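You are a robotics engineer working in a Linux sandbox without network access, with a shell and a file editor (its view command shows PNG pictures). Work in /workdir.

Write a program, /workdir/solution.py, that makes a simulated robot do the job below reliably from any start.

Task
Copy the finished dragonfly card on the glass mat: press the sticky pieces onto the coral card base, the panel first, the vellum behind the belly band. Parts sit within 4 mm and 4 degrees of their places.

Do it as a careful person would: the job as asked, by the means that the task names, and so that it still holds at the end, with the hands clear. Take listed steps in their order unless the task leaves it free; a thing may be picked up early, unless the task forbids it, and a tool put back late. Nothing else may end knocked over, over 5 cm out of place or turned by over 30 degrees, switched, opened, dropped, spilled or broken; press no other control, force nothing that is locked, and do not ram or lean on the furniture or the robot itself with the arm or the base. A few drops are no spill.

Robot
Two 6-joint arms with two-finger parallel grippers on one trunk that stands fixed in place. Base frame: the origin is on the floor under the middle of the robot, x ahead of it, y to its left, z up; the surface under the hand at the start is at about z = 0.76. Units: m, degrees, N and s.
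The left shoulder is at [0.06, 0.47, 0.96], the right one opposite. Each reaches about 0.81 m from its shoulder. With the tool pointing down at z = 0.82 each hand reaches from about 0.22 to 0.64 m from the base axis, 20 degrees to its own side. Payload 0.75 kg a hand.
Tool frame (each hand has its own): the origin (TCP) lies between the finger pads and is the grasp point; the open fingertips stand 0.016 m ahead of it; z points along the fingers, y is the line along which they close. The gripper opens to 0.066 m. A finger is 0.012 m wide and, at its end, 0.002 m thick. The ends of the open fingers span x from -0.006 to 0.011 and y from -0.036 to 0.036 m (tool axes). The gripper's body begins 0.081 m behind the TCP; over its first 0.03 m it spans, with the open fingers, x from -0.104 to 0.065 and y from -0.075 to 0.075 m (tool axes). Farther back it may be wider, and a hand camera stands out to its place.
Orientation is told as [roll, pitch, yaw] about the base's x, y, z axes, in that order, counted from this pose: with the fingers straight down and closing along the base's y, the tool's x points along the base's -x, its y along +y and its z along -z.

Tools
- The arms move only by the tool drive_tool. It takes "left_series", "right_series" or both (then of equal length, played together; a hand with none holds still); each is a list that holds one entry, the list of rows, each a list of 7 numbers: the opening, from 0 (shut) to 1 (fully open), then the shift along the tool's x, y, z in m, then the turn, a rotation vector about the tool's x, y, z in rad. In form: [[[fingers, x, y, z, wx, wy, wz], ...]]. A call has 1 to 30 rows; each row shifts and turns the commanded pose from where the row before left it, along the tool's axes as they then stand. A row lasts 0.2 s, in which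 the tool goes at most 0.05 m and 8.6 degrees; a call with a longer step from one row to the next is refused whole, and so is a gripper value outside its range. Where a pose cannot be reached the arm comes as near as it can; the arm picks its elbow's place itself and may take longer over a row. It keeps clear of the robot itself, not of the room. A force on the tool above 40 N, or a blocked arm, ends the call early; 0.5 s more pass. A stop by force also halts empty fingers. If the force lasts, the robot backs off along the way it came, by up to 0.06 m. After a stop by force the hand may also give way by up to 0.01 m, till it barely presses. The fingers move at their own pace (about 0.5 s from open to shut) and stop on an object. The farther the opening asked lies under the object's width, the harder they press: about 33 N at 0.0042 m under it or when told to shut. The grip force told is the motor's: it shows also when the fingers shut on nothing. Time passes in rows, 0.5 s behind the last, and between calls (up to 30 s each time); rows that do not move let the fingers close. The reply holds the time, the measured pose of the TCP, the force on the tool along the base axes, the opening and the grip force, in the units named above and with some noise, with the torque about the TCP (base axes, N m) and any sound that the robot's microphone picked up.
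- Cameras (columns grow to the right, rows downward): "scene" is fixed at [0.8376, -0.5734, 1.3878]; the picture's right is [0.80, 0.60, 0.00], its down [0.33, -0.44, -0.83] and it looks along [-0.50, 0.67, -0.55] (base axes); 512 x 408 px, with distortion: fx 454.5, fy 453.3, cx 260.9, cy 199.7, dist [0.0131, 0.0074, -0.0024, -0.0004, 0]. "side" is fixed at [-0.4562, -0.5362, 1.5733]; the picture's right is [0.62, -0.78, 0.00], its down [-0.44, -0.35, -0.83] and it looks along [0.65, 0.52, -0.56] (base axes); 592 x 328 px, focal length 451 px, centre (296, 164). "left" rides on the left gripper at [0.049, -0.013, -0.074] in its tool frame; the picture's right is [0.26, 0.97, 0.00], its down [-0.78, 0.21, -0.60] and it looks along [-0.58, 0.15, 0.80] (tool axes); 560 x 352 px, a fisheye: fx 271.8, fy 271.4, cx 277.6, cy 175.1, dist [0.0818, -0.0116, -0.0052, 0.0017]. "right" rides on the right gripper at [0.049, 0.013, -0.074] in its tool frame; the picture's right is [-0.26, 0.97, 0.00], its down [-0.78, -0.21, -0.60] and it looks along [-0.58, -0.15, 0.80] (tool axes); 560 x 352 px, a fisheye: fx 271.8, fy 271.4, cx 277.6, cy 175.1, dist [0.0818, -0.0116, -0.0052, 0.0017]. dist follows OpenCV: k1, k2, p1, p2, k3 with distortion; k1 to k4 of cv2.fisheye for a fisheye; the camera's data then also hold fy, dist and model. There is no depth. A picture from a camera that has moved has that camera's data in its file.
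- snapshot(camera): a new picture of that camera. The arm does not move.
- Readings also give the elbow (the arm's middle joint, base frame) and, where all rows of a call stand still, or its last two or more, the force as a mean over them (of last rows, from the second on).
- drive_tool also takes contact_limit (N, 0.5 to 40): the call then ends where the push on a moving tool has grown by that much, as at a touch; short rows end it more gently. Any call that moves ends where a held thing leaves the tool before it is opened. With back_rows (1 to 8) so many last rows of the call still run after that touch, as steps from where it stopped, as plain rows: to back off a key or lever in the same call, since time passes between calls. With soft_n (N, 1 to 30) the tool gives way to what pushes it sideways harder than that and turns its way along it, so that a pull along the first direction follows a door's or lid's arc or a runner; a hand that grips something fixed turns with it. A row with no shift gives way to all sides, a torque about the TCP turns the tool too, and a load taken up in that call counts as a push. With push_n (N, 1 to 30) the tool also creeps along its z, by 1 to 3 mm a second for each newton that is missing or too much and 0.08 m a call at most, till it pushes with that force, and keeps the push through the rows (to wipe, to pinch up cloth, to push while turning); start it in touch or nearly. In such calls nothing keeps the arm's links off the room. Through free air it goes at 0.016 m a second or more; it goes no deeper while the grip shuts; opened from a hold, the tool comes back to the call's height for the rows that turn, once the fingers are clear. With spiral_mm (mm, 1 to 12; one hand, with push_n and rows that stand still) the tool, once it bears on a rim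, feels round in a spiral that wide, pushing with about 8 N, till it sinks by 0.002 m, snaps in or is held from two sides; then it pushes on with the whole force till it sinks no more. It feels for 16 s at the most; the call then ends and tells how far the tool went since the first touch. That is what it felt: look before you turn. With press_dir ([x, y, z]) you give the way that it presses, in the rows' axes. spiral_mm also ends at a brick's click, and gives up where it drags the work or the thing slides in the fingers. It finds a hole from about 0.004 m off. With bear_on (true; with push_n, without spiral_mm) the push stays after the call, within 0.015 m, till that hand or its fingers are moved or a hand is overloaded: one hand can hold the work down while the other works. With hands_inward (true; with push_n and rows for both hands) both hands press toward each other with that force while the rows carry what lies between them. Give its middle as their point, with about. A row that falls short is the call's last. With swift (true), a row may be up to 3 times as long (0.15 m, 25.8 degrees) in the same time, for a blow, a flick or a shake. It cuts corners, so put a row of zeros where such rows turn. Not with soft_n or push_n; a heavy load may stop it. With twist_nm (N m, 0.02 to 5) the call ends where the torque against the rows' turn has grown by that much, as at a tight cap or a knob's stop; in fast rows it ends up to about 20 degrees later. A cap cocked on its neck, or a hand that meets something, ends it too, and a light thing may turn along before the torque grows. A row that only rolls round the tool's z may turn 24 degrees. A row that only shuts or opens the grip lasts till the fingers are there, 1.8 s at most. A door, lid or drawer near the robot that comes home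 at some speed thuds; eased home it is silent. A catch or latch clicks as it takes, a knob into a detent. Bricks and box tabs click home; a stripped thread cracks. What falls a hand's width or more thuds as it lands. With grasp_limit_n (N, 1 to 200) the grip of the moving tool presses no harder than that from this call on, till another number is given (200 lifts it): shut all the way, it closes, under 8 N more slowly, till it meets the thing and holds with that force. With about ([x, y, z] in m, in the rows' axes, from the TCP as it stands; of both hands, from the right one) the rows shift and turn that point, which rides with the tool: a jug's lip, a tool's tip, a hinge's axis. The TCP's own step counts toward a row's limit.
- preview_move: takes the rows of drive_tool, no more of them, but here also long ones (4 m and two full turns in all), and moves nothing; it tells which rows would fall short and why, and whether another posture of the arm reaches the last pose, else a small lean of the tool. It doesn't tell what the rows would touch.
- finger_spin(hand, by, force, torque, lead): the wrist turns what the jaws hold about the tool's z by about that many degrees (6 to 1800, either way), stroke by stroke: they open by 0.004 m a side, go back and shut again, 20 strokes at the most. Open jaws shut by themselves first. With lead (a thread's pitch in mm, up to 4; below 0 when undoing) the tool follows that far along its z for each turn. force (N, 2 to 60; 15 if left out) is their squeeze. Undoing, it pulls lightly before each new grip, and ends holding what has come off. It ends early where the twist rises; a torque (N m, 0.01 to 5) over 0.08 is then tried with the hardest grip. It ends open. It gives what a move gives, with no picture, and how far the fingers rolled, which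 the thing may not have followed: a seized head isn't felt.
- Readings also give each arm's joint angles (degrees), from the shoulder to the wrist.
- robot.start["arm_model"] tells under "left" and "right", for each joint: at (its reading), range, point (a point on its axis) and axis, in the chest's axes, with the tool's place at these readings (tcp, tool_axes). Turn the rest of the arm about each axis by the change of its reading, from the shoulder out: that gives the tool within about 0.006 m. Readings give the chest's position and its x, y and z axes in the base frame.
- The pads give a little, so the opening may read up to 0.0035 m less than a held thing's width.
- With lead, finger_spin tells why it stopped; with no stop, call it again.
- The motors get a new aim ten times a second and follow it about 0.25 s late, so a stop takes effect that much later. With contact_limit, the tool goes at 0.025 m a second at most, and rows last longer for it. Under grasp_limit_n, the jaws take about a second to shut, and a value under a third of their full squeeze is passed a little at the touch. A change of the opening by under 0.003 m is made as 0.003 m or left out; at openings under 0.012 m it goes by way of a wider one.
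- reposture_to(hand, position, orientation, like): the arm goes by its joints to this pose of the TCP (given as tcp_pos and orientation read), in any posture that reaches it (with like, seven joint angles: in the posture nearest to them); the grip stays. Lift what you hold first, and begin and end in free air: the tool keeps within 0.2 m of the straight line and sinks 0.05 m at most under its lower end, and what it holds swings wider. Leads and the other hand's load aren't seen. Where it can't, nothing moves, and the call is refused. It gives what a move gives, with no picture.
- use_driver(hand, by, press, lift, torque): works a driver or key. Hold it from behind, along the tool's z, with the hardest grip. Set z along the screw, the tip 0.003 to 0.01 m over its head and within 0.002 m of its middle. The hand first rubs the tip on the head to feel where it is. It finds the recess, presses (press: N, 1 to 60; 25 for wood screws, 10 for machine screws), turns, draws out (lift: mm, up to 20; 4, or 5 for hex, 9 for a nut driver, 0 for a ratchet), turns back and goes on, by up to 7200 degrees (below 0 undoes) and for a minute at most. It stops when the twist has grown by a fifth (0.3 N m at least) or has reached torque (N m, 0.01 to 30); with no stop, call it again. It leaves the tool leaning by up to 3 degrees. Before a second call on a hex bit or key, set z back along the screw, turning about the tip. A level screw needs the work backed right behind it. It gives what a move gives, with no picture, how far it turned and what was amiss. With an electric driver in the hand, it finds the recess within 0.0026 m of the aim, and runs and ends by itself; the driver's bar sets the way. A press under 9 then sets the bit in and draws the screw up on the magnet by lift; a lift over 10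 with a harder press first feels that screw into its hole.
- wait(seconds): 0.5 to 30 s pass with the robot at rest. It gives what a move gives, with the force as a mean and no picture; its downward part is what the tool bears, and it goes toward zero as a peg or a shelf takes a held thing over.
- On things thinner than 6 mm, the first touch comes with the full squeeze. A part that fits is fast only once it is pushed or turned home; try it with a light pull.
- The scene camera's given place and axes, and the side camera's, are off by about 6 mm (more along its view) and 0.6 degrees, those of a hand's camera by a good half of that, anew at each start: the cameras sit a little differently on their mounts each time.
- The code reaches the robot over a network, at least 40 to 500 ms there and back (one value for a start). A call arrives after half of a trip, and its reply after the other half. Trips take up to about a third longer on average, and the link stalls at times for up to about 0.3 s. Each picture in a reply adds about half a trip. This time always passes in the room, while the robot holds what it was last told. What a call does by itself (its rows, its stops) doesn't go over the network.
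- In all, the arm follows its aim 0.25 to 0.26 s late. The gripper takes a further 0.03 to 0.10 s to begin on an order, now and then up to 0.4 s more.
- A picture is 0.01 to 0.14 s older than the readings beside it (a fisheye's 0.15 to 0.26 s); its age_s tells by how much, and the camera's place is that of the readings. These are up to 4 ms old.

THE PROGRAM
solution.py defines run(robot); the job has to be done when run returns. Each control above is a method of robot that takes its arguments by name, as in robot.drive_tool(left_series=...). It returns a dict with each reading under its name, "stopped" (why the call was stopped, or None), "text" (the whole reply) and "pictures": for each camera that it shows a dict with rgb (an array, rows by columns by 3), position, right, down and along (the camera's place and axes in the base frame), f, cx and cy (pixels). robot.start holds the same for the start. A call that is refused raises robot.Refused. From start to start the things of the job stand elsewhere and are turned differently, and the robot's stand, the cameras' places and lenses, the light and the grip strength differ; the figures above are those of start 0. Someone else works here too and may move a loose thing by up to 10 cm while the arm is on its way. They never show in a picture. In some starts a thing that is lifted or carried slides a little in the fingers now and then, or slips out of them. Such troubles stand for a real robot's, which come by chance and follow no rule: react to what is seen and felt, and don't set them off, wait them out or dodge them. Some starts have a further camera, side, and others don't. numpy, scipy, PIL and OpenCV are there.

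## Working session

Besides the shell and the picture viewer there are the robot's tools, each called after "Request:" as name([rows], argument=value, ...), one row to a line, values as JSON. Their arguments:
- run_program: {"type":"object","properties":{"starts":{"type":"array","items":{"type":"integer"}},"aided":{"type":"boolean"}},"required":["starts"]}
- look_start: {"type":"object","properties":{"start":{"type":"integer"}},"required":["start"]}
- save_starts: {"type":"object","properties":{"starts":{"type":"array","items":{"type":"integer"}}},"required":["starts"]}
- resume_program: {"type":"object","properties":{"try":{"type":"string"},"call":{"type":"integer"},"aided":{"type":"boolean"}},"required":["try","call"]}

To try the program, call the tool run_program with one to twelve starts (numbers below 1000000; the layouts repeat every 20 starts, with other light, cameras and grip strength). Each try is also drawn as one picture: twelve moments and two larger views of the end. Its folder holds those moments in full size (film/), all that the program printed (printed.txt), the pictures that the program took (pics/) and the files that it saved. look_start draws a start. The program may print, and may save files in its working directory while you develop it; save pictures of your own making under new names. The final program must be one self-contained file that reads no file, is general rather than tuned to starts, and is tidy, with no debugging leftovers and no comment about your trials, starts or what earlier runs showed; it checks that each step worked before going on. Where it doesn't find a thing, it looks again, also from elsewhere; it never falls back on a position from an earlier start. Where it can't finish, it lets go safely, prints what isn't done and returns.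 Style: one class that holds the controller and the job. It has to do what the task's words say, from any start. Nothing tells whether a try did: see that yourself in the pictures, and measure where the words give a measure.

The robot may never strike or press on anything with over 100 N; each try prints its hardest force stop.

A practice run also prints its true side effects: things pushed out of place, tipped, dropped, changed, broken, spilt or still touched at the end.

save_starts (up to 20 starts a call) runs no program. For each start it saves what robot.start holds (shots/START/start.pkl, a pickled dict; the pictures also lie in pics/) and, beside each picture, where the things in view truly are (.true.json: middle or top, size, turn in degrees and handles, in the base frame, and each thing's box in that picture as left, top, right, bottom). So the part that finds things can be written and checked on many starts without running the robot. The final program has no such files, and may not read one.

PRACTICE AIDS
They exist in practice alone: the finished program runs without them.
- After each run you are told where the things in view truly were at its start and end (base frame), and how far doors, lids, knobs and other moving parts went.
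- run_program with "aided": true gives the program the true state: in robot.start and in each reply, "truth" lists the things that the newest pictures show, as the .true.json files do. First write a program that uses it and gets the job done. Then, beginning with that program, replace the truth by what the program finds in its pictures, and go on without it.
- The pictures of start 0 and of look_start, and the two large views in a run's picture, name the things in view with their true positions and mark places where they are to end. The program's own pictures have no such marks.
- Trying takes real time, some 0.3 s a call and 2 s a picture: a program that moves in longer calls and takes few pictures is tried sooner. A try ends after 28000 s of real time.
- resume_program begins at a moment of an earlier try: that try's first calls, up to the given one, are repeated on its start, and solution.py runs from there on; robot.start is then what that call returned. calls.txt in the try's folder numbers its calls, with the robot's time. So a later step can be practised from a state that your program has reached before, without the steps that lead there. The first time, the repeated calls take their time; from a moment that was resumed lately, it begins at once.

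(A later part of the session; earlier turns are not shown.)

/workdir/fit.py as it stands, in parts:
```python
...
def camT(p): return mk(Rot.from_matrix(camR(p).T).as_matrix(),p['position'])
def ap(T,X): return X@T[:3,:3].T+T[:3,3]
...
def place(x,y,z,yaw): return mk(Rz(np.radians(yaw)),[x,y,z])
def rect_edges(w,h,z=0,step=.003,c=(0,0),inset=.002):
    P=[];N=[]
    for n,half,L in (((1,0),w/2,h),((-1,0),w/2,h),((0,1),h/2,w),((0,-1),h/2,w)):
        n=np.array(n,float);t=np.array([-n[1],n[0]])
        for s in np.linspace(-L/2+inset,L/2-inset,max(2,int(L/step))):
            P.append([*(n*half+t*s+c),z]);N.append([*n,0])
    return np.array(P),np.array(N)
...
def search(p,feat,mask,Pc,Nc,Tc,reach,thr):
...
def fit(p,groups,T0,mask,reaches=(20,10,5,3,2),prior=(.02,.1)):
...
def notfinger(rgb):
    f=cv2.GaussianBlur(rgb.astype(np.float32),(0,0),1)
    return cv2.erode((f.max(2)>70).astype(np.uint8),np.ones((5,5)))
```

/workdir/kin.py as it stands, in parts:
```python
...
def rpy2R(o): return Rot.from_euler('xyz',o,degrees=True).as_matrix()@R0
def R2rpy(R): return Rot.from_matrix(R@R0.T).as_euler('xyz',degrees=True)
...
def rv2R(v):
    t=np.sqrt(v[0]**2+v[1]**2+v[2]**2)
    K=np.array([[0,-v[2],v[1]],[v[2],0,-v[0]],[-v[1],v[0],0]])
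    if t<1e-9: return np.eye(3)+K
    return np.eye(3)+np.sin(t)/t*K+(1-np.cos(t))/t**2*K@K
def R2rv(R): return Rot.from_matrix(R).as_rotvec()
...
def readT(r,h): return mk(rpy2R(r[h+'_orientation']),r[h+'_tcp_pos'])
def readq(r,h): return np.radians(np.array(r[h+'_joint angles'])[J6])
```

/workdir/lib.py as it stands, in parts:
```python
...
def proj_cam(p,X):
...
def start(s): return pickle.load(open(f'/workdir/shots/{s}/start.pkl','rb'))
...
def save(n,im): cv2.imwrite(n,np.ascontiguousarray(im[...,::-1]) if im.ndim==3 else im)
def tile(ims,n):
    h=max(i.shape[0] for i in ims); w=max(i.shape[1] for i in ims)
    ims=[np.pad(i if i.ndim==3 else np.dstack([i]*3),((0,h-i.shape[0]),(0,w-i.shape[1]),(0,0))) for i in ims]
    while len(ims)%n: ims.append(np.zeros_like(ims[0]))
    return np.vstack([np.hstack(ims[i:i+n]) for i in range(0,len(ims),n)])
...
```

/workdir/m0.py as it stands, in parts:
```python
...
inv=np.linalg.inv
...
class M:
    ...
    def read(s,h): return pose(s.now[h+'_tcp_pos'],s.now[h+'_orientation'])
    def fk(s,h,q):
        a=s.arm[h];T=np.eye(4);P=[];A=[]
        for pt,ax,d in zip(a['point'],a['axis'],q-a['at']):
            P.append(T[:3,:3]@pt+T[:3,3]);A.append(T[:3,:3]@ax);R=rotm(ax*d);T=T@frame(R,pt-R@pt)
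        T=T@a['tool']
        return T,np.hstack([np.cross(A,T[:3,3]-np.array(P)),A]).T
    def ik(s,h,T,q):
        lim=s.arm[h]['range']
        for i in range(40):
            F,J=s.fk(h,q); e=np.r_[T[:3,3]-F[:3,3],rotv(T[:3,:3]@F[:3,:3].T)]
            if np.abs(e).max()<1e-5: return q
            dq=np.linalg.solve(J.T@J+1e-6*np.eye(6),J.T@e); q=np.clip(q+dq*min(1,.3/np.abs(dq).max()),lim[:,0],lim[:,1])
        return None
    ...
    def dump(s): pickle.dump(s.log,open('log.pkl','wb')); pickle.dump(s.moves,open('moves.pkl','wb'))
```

View /workdir/v/a.png

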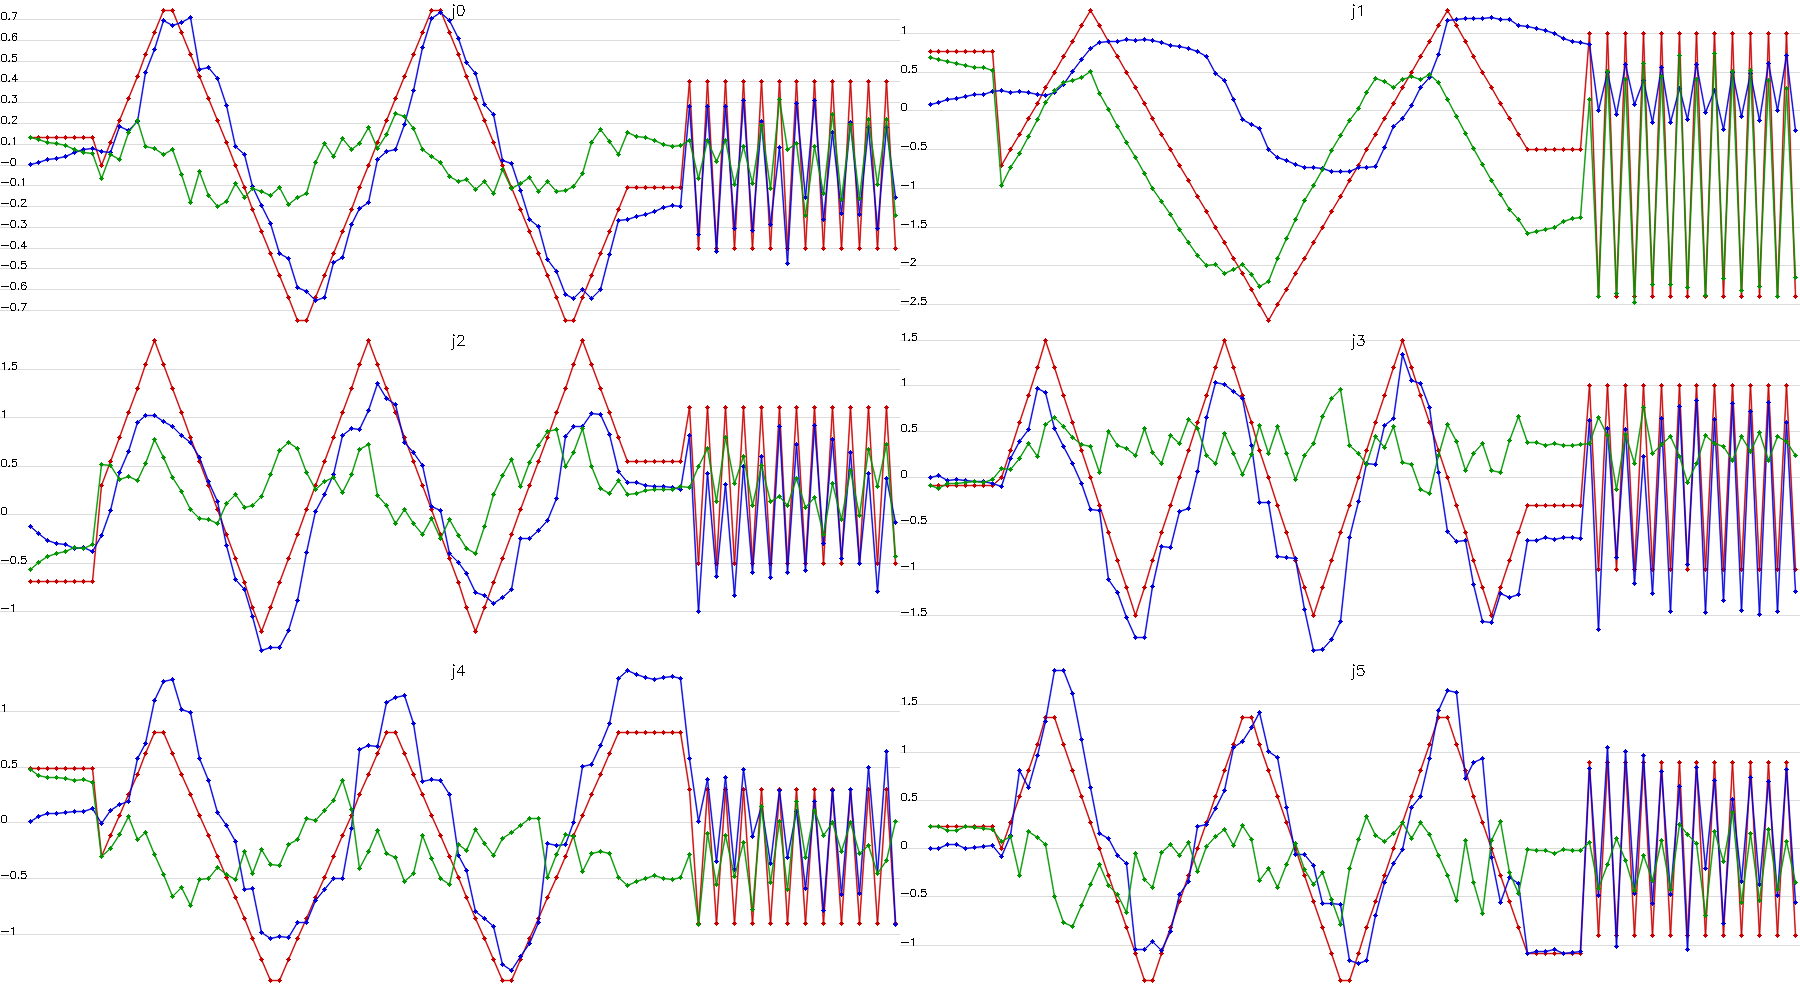

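```bash
cd /workdir; cat > t5.py <<'E'
from fit import *
E0,E1,G=pickle.load(open('v/fing.pkl','rb'))
dq=np.radians([ 0.79,-0.05,0.09,-2.59,-0.91,0.68])
B=place(.371,-.134,.766,-95); V=[]
for run in ('006','004'):
  L=pickle.load(open(f'runs/{run}_start0/log.pkl','rb')); A=Arm(start(0),'right')
  for t,c,r in L:
    if 'right_tcp_pos' in r: last=r; continue
    if 'right' not in r['pictures'] or last['right_tcp_pos'][1]>0 or t in 'fg' or (t=='h' and run=='004'): continue
    p=r['pictures']['right']; f=p['rgb'].astype(np.float32)
    C=mk(np.eye(3),[-.0034,.0024,-.0013])@A.fk(A.ik(readT(last,'right'),readq(last,'right'))[0]+dq)@E1
    X,N=rect_edges(.24,.2)
    To,res,M=fit(p,[(X,N,-f[...,2],25)],inv(C)@B,notfinger(p['rgb']),reaches=(12,6,3,2),prior=(.005,.01))
    Ct=B@inv(To); print(t.ljust(6),len(res),'%.2f'%np.median(abs(res)),(Ct[:3,3]-C[:3,3])*1e3,np.degrees(R2rv(Ct[:3,:3]@C[:3,:3].T)))
    V.append((t,p,To,notfinger(p['rgb'])))
pickle.dump(V,open('v/V.pkl','wb'))
for name,x0,ch in (('vellum',[0,-.075,.0165,0,.123,.027],(0,0,1)),('band',[0,-.02,.017,0,.123,.027],(0,-1,0)),('label',[.055,.035,.019,0,.055,.013],(0,0,1))):
    x=np.array(x0)
    def pts(x):
        X,N=rect_edges(x0[4],x0[5],step=.002); return ap(place(x[0],x[1],x[2],np.degrees(x[3])),X*[x[4]/x0[4],x[5]/x0[5],1]),N
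    for reach in (6,3,2,2):
        X,N=pts(x); obs=[search(p,p['rgb'].astype(np.float32)@np.float32(ch),mk_,ap(T,X),N@T[:3,:3].T,np.cross(N,[0,0,1])@T[:3,:3].T,reach,12) for t,p,T,mk_ in V[:8]]
        s=least_squares(lambda x:np.concatenate([((proj_cam(p,ap(T,pts(x)[0]))-m)*n).sum(1)[g] for (t,p,T,_),(m,n,g) in zip(V,obs)]),x,loss='cauchy',f_scale=.4,x_scale=1e-3); x=s.x
    print(name,x*[1e3,1e3,1e3,57.3,1e3,1e3],len(s.fun),np.median(abs(s.fun)))
def rectT(p,T,c,w,h,res,z):
    nx,ny=int(w/res),int(h/res)
    u,v=np.meshgrid((np.arange(nx)-nx/2+.5)*res+c[0],-(np.arange(ny)-ny/2+.5)*res+c[1])
    q=proj_cam(p,ap(T,np.stack([u,v,np.full_like(u,z)],-1))).astype(np.float32)
    return cv2.remap(p['rgb'],q[...,0],q[...,1],cv2.INTER_CUBIC)
for name,c,w,idx in (('but',(.098,-.05),.04,(0,1,2,4,7,12)),('small',(.052,.084),.05,(5,6,8,10,11)),('large',(-.052,.056),.07,(6,8,10,11))):
    best=[]
    for z in np.arange(.016,.0225,.0005):
        I=[rectT(V[i][1],V[i][2],c,w,w,.0003,z)[...,1].astype(np.float32) for i in idx]
        I=[(i-cv2.GaussianBlur(i,(0,0),6)).ravel() for i in I]; best.append(np.corrcoef(I).mean())
    print(name,np.round(best,2))
save('v/a.png',tile([rectT(V[i][1],V[i][2],c,.07,.07,.00012,.0198) for i,c in ((4,(.098,-.05)),(5,(.052,.084)),(6,(-.052,.056)))],3))
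E
python3 t5.py
```

```text
board  139 0.06 [ 0.49 -0.71  0.35] [0.08 0.14 0.25]
vel    143 0.07 [-0.03 -0.78  0.15] [-0.03  0.04  0.25]
band   111 0.06 [ 0.12 -0.28  0.19] [-0.02  0.    0.27]
lab    69 0.07 [0.01 0.39 0.31] [-0.19 -0.14  0.28]
but    79 0.09 [ 0.7  -0.47  0.1 ] [-0.1  -0.01  0.28]
small  82 0.07 [0.   0.21 0.68] [ 0.01 -0.23  0.36]
large  115 0.05 [ 0.29  0.33 -0.12] [-0.02  0.12  0.29]
h      127 0.06 [ 0.23 -0.71  0.19] [0.05 0.1  0.26]
a      126 0.07 [-0.96 -1.73  0.25] [ 0.1  -0.06  0.32]
b      136 0.05 [-0.15 -1.42 -0.05] [0.04 0.11 0.33]
c      110 0.04 [-0.66 -0.5  -0.05] [0.02 0.04 0.34]
d      58 0.06 [ 0.18 -0.25  0.26] [-0.13  0.05  0.27]
e      115 0.06 [ 0.6  -1.62 -0.37] [-0.04 -0.01  0.35]
vellum [  0.04 -75.08  15.94   0.01 123.14  27.27] 437 0.10977820511603462
band [  0.1  -20.04  15.53  -0.1  123.17  26.92] 331 0.27872907642257794
label [55.01 34.92 18.02  0.22 55.33 13.89] 222 0.1588608932763801
but [0.21 0.22 0.24 0.26 0.31 0.38 0.48 0.59 0.64 0.62 0.54 0.44 0.36]
small [0.21 0.22 0.25 0.31 0.39 0.49 0.6  0.68 0.69 0.63 0.52 0.4  0.31]
large [0.27 0.31 0.36 0.42 0.5  0.59 0.69 0.77 0.78 0.72 0.61 0.5  0.4 ]
```

View /workdir/v/a.png

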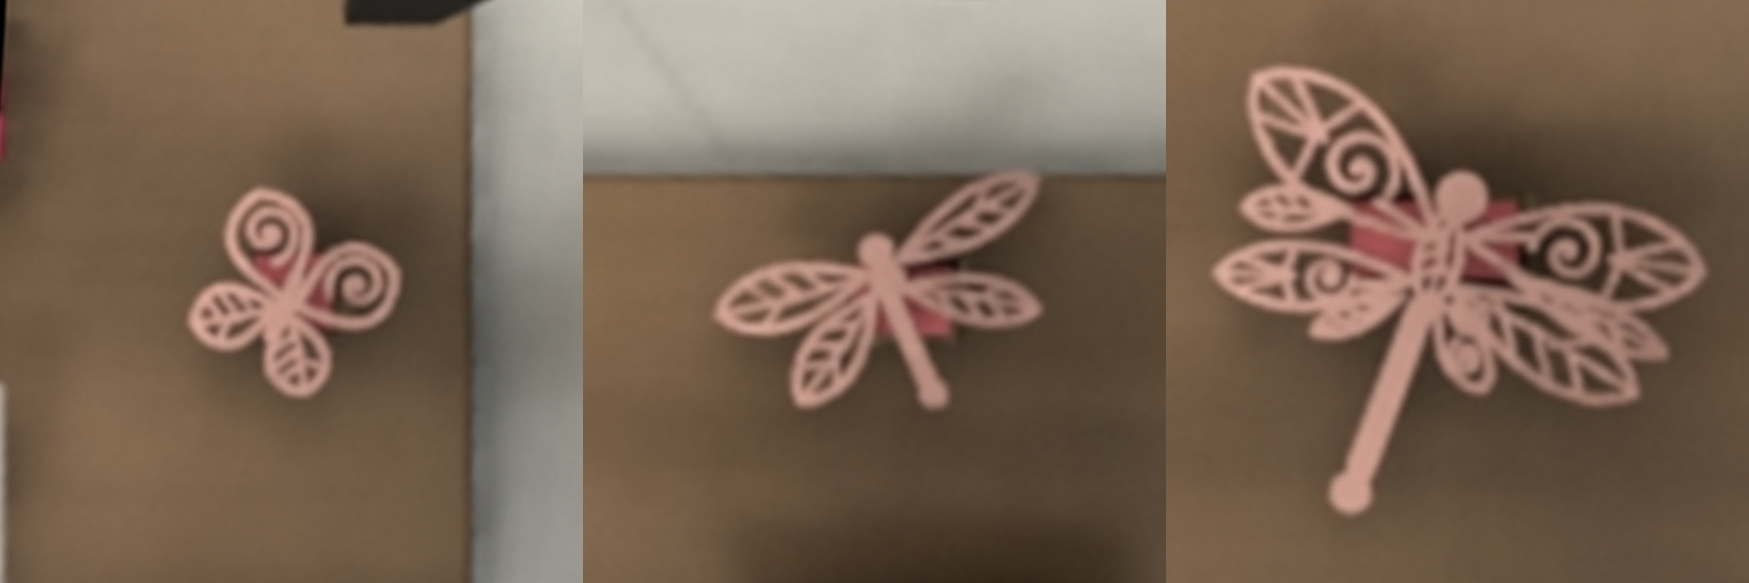

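```bash
cd /workdir; cat > t6.py <<'E'
from fit import *
from scipy import ndimage as ni
V=pickle.load(open('v/V.pkl','rb'))
def rectT(p,T,c,w,h,res,z):
    nx,ny=int(round(w/res)),int(round(h/res))
    u,v=np.meshgrid((np.arange(nx)-nx/2+.5)*res+c[0],-(np.arange(ny)-ny/2+.5)*res+c[1])
    q=proj_cam(p,ap(T,np.stack([u,v,np.full_like(u,z)],-1))).astype(np.float32)
    return cv2.remap(p['rgb'],q[...,0],q[...,1],cv2.INTER_CUBIC)
if __name__=='__main__':
  out=[];O={};TP={}
  for name,c,i in (('butterfly',(.098,-.05),4),('small',(.052,.084),5),('large',(-.052,.056),6)):
    im=rectT(V[i][1],V[i][2],c,.07,.07,.0001,.0198); f=im.astype(np.float32)
    g=f[...,1]; 
    m=(g>124)&(f[...,0]-g>18)
    m=ni.binary_fill_holes(cv2.morphologyEx(m.astype(np.uint8),cv2.MORPH_CLOSE,cv2.getStructuringElement(cv2.MORPH_ELLIPSE,(13,13))))
    m=cv2.GaussianBlur(m.astype(np.float32),(0,0),3)>.5
    C=max(cv2.findContours(m.astype(np.uint8),cv2.RETR_EXTERNAL,cv2.CHAIN_APPROX_NONE)[0],key=cv2.contourArea)
    P=cv2.approxPolyDP(C,2.6,True)[:,0]
    Q=np.c_[P[:,0]-349.5,349.5-P[:,1]]*.1
    if cv2.contourArea(np.float32(Q),True)<0: Q=Q[::-1]
    print(name,len(Q),Q.min(0),Q.max(0),(Q.min(0)+Q.max(0))/2); O[name]=Q; TP[name]=im
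    im=im.copy(); cv2.polylines(im,[P],True,(0,255,0),1); out.append(im[60:640,40:660])
  save('v/a.png',tile(out,3)); pickle.dump((O,TP),open('v/O.pkl','wb'))
E
python3 t6.py
cat > t7.py <<'E'
from t6 import *
O,TP=pickle.load(open('v/O.pkl','rb'))
L=pickle.load(open('runs/008_start0/log.pkl','rb'))
W=place(.699,.149,.772,-86); W[:3,:3]=W[:3,:3]@rv2R([0,-.05,0]); VM=[]; bias=np.eye(4)
for t,c,r in L:
    if not t.startswith('model'): continue
    p=r['pictures']['left']; f=p['rgb'].astype(np.float32); C=camT(p)
    X,N=rect_edges(.133,.181); X2,N2=rect_edges(.123,.173,z=.001)
    mask=np.ones(f.shape[:2])
    To,res,M=fit(p,[(X,N,f[...,0]-f[...,1]*.7,25)],inv(C)@W,mask,reaches=(30,20,12,6,3))
    fm=notfinger(p['rgb'])
    VM.append((t,p,To,fm)); Wn=C@To
    print(t,len(res),np.median(abs(res)).round(2),Wn[:3,3]*1e3,R2rpy(Wn[:3,:3]@R0))
pickle.dump(VM,open('v/VM.pkl','wb'))
save('v/b.png',tile([rectT(p,T,(0,0),.14,.19,.0003,.002) for t,p,T,_ in VM],4))
E
python3 t7.py
```

```text
butterfly 45 [-12.25 -12.45] [12.75 12.25] [ 0.25 -0.1 ]
small 47 [-18.95 -13.55] [8.35 6.95] [-5.3 -3.3]
large 80 [-29.25 -26.35] [ 7.45 14.05] [-10.9   -6.15]
model0 95 0.05 [658.28 149.98 730.42] [-57.28   7.16 -88.92]
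model1 73 0.1 [698.49 146.67 769.94] [  0.3    1.38 -88.73]
model2 56 0.12 [702.29 144.26 784.04] [  0.54  -2.72 -88.34]
model3 69 0.12 [705.46 154.14 780.03] [ -3.94 -10.03 -84.5 ]
model4 82 0.1 [707.71 154.26 774.73] [ -5.87  -5.87 -83.94]
model5 76 0.08 [698.45 148.89 768.75] [  0.54   1.36 -88.52]
model6 99 0.14 [700.08 160.55 762.56] [ -7.16 -13.42 -84.32]
model7 0 nan [699. 149. 772.] [  0.    -2.86 -86.  ]
numpy/_core/fromnumeric.py:3860: RuntimeWarning: Mean of empty slice.
  return _methods._mean(a, axis=axis, dtype=dtype,
numpy/_core/_methods.py:144: RuntimeWarning: invalid value encountered in scalar divide
  ret = ret.dtype.type(ret / rcount)
```

View /workdir/v/b.png

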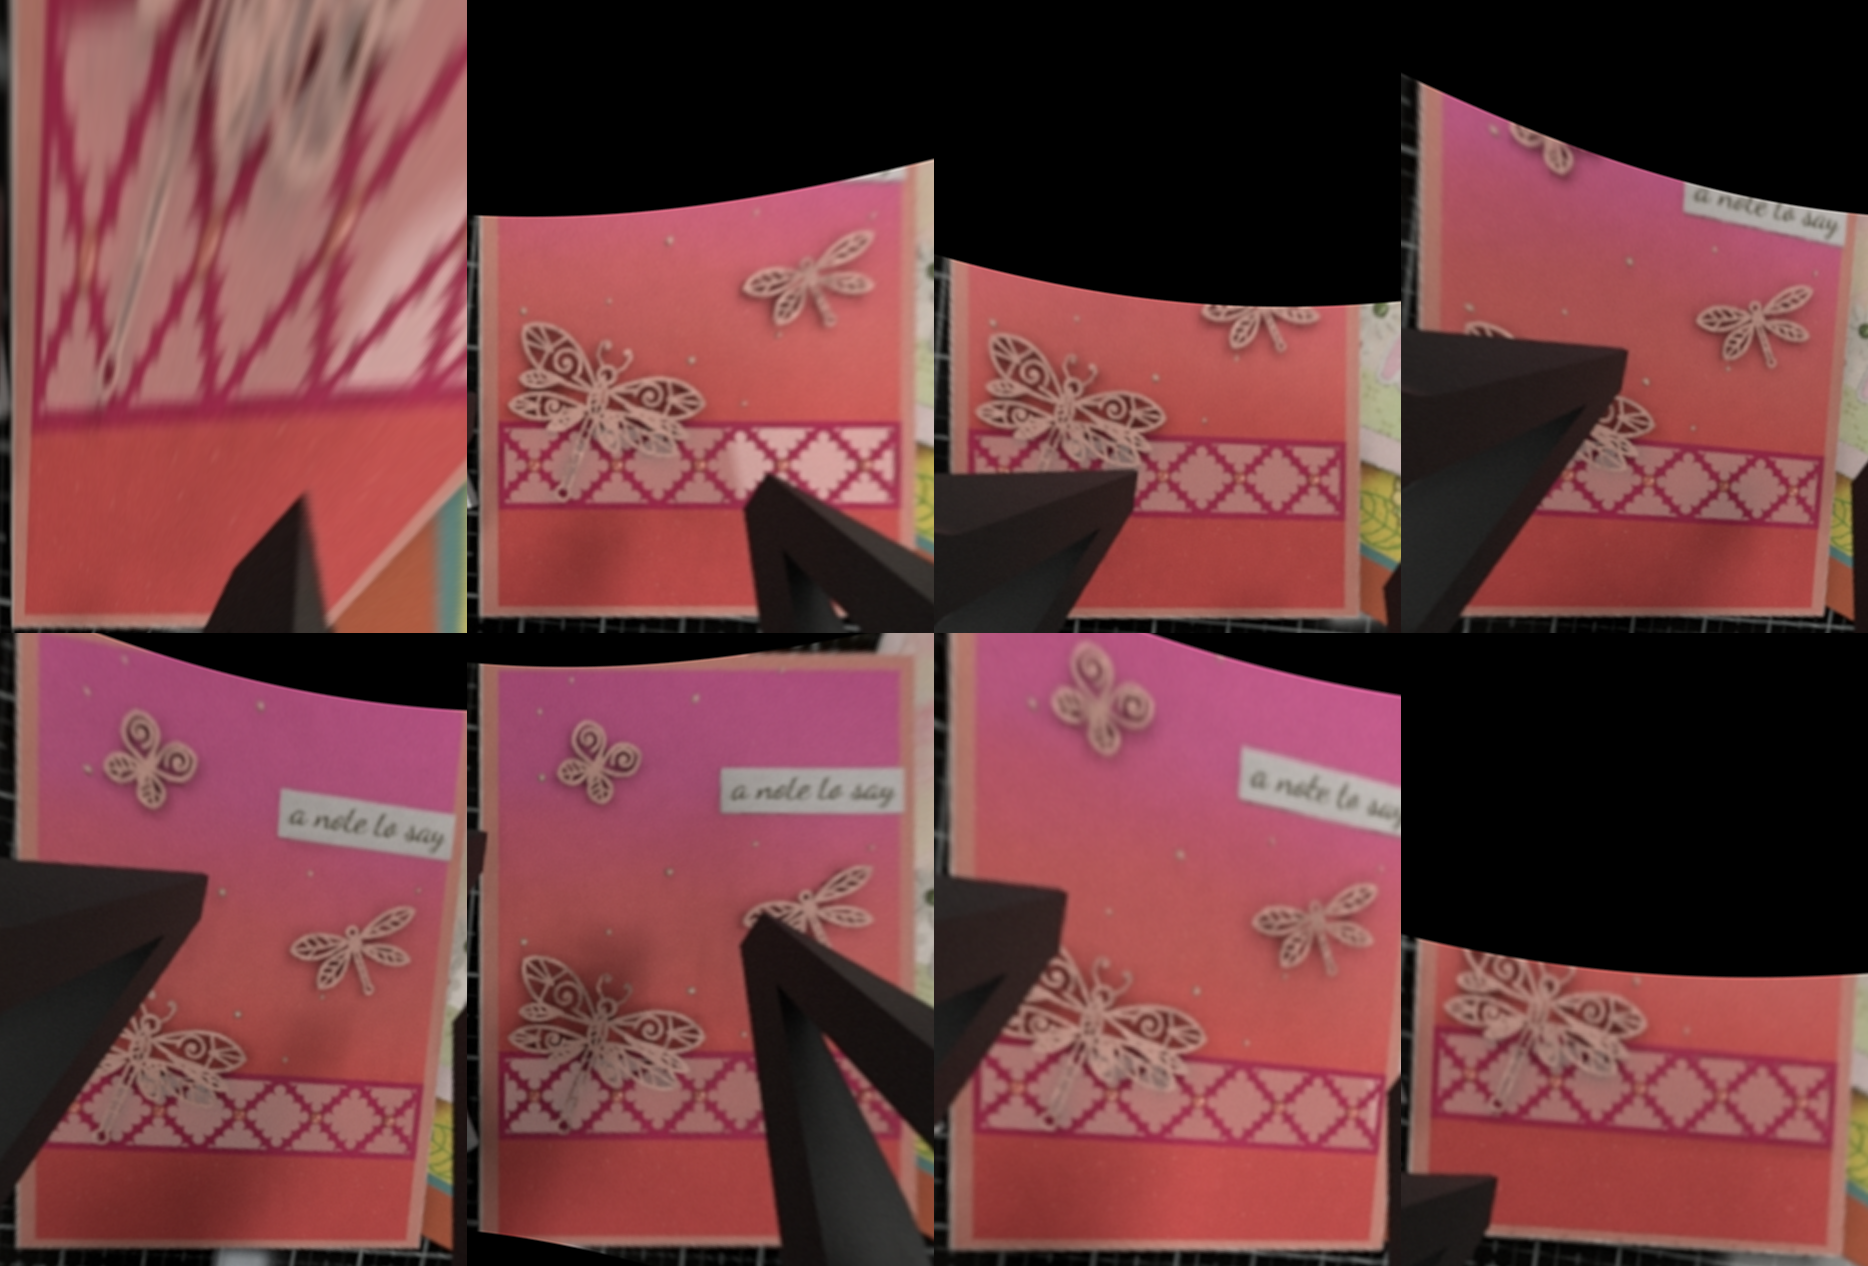

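```bash
cd /workdir; python3 - <<'E'
s=open('t6.py').read()
s=s.replace("m=(g>124)&(f[...,0]-g>18)","hi=cv2.GaussianBlur(cv2.dilate(np.where(f[...,0]-g>35,g,0).astype(np.float32),np.ones((41,41))),(0,0),8); lo=cv2.GaussianBlur(cv2.erode(g,np.ones((41,41))),(0,0),8)\n    m=(g>np.maximum((hi+lo)/2,112))&(f[...,0]-g>(25 if name!='small' else 27))&(f[...,0]>160)")
s=s.replace("(13,13)","(15,15)")
open('t6.py','w').write(s)
s=open('t7.py').read()
s=s.replace("W=place(.699,.149,.772,-86); W[:3,:3]=W[:3,:3]@rv2R([0,-.05,0]);","W=mk(rpy2R([.54,1.36,-88.52])@R0,[.69845,.14889,.76875]);")
s=s.replace("[(X,N,f[...,0]-f[...,1]*.7,25)],inv(C)@W,mask,reaches=(30,20,12,6,3))","[(X,N,f[...,0]-f[...,1]*.7,25),(X2,N2,-f[...,1],10)],inv(C)@W,notfinger(p['rgb'])|(cv2.dilate(f[...,0],np.ones((9,9)))>1e3),reaches=(6,4,3,2),prior=(.003,.01))").replace("z=.001","z=.0005")
s=s.replace("notfinger(p['rgb'])|(cv2.dilate(f[...,0],np.ones((9,9)))>1e3)","np.ones(f.shape[:2])").replace("save('v/b.png',tile([rectT(p,T,(0,0),.14,.19,.0003,.002) for t,p,T,_ in VM],4))","")
s+='''
def outline(Q,step=.0007):
    Q=Q*1e-3;P=[];N=[]
    for a,b in zip(Q,np.roll(Q,-1,0)):
        L=np.linalg.norm(b-a);t=(b-a)/L;k=max(1,int(round(L/step)))
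        for i in range(k): P.append([*(a+(b-a)*(i+.5)/k),0]);N.append([t[1],-t[0],0])
    return np.array(P),np.array(N)
init={'butterfly':(-.0343,.0565,.002),'small':(.0322,.0115,.002),'large':(-.028,-.028,.002),'label':(.0335,.048,.002),'band':(0,-.0445,.001)}
ims=[]
for name,c in init.items():
    X0,N0=outline(O[name]) if name in O else rect_edges(*{'label':(.055,.0135),'band':(.123,.027)}[name],step=.001)
    ch=np.float32([0,-1,0] if name=='band' else [0,1,0]); x=np.r_[c,0]
    pts=lambda x:ap(place(x[0],x[1],x[2],np.degrees(x[3])),X0)
    for reach in (4,3,2,2):
        obs=[search(p,p['rgb'].astype(np.float32)@ch,mk_,ap(T,pts(x)),N0@T[:3,:3].T,np.cross(N0,[0,0,1])@T[:3,:3].T,reach,10) for t,p,T,mk_ in VM]
        s=least_squares(lambda x:np.concatenate([((proj_cam(p,ap(T,pts(x)))-m)*n).sum(1)[g] for (t,p,T,_),(m,n,g) in zip(VM,obs)]),x,loss='cauchy',f_scale=.4,x_scale=1e-3); x=s.x
    print(name,x*[1e3,1e3,1e3,57.3],len(s.fun),np.median(abs(s.fun)).round(2))
    if name in O:
        t,p,T,_=VM[{'butterfly':5,'small':4,'large':1}[name]]; im=rectT(p,T,x[:2],.07,.07,.0001,x[2]); q=ap(place(0,0,0,np.degrees(x[3])),X0)
        for u in q: cv2.circle(im,(int(349.5+u[0]*1e4),int(349.5-u[1]*1e4)),1,(0,255,0))
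        ims.append(im[60:640,40:660])
save('v/b.png',np.vstack([cv2.imread('v/a.png')[...,::-1],tile(ims,3)]))
'''
open('t7.py','w').write(s)
E
python3 t6.py; python3 t7.py
```

```text
butterfly 41 [-12.15 -12.45] [12.65 12.25] [ 0.25 -0.1 ]
small 50 [-18.95 -13.45] [9.25 6.95] [-4.85 -3.25]
large 86 [-29.15 -26.45] [ 7.25 26.85] [-10.95   0.2 ]
model0 158 0.19 [698.83 145.22 776.65] [  0.61   8.44 -88.68]
model1 171 0.21 [699.49 145.61 775.31] [  0.37   7.05 -88.67]
model2 108 0.2 [701.87 144.34 769.4 ] [  1.95  11.8  -88.64]
model3 169 0.4 [700.53 148.36 773.38] [  1.65   1.22 -87.99]
model4 206 0.25 [700.39 149.86 772.43] [  1.07   1.13 -88.02]
model5 220 0.23 [697.59 148.24 767.95] [  0.44   1.52 -88.49]
model6 228 0.36 [699.78 149.61 771.03] [  0.76   2.2  -88.38]
model7 145 0.4 [701.  144.7 775.9] [  1.87   4.88 -88.1 ]
butterfly [-30.87  57.52   2.    -0.16] 421 0.65
small [31.43 12.22  2.33  0.75] 786 0.68
large [-29.27 -28.2   -0.02   0.17] 1085 1.03
label [34.26 48.87  1.76 -0.17] 488 0.31
band [  0.06 -43.56   0.62  -0.  ] 1457 0.29
```

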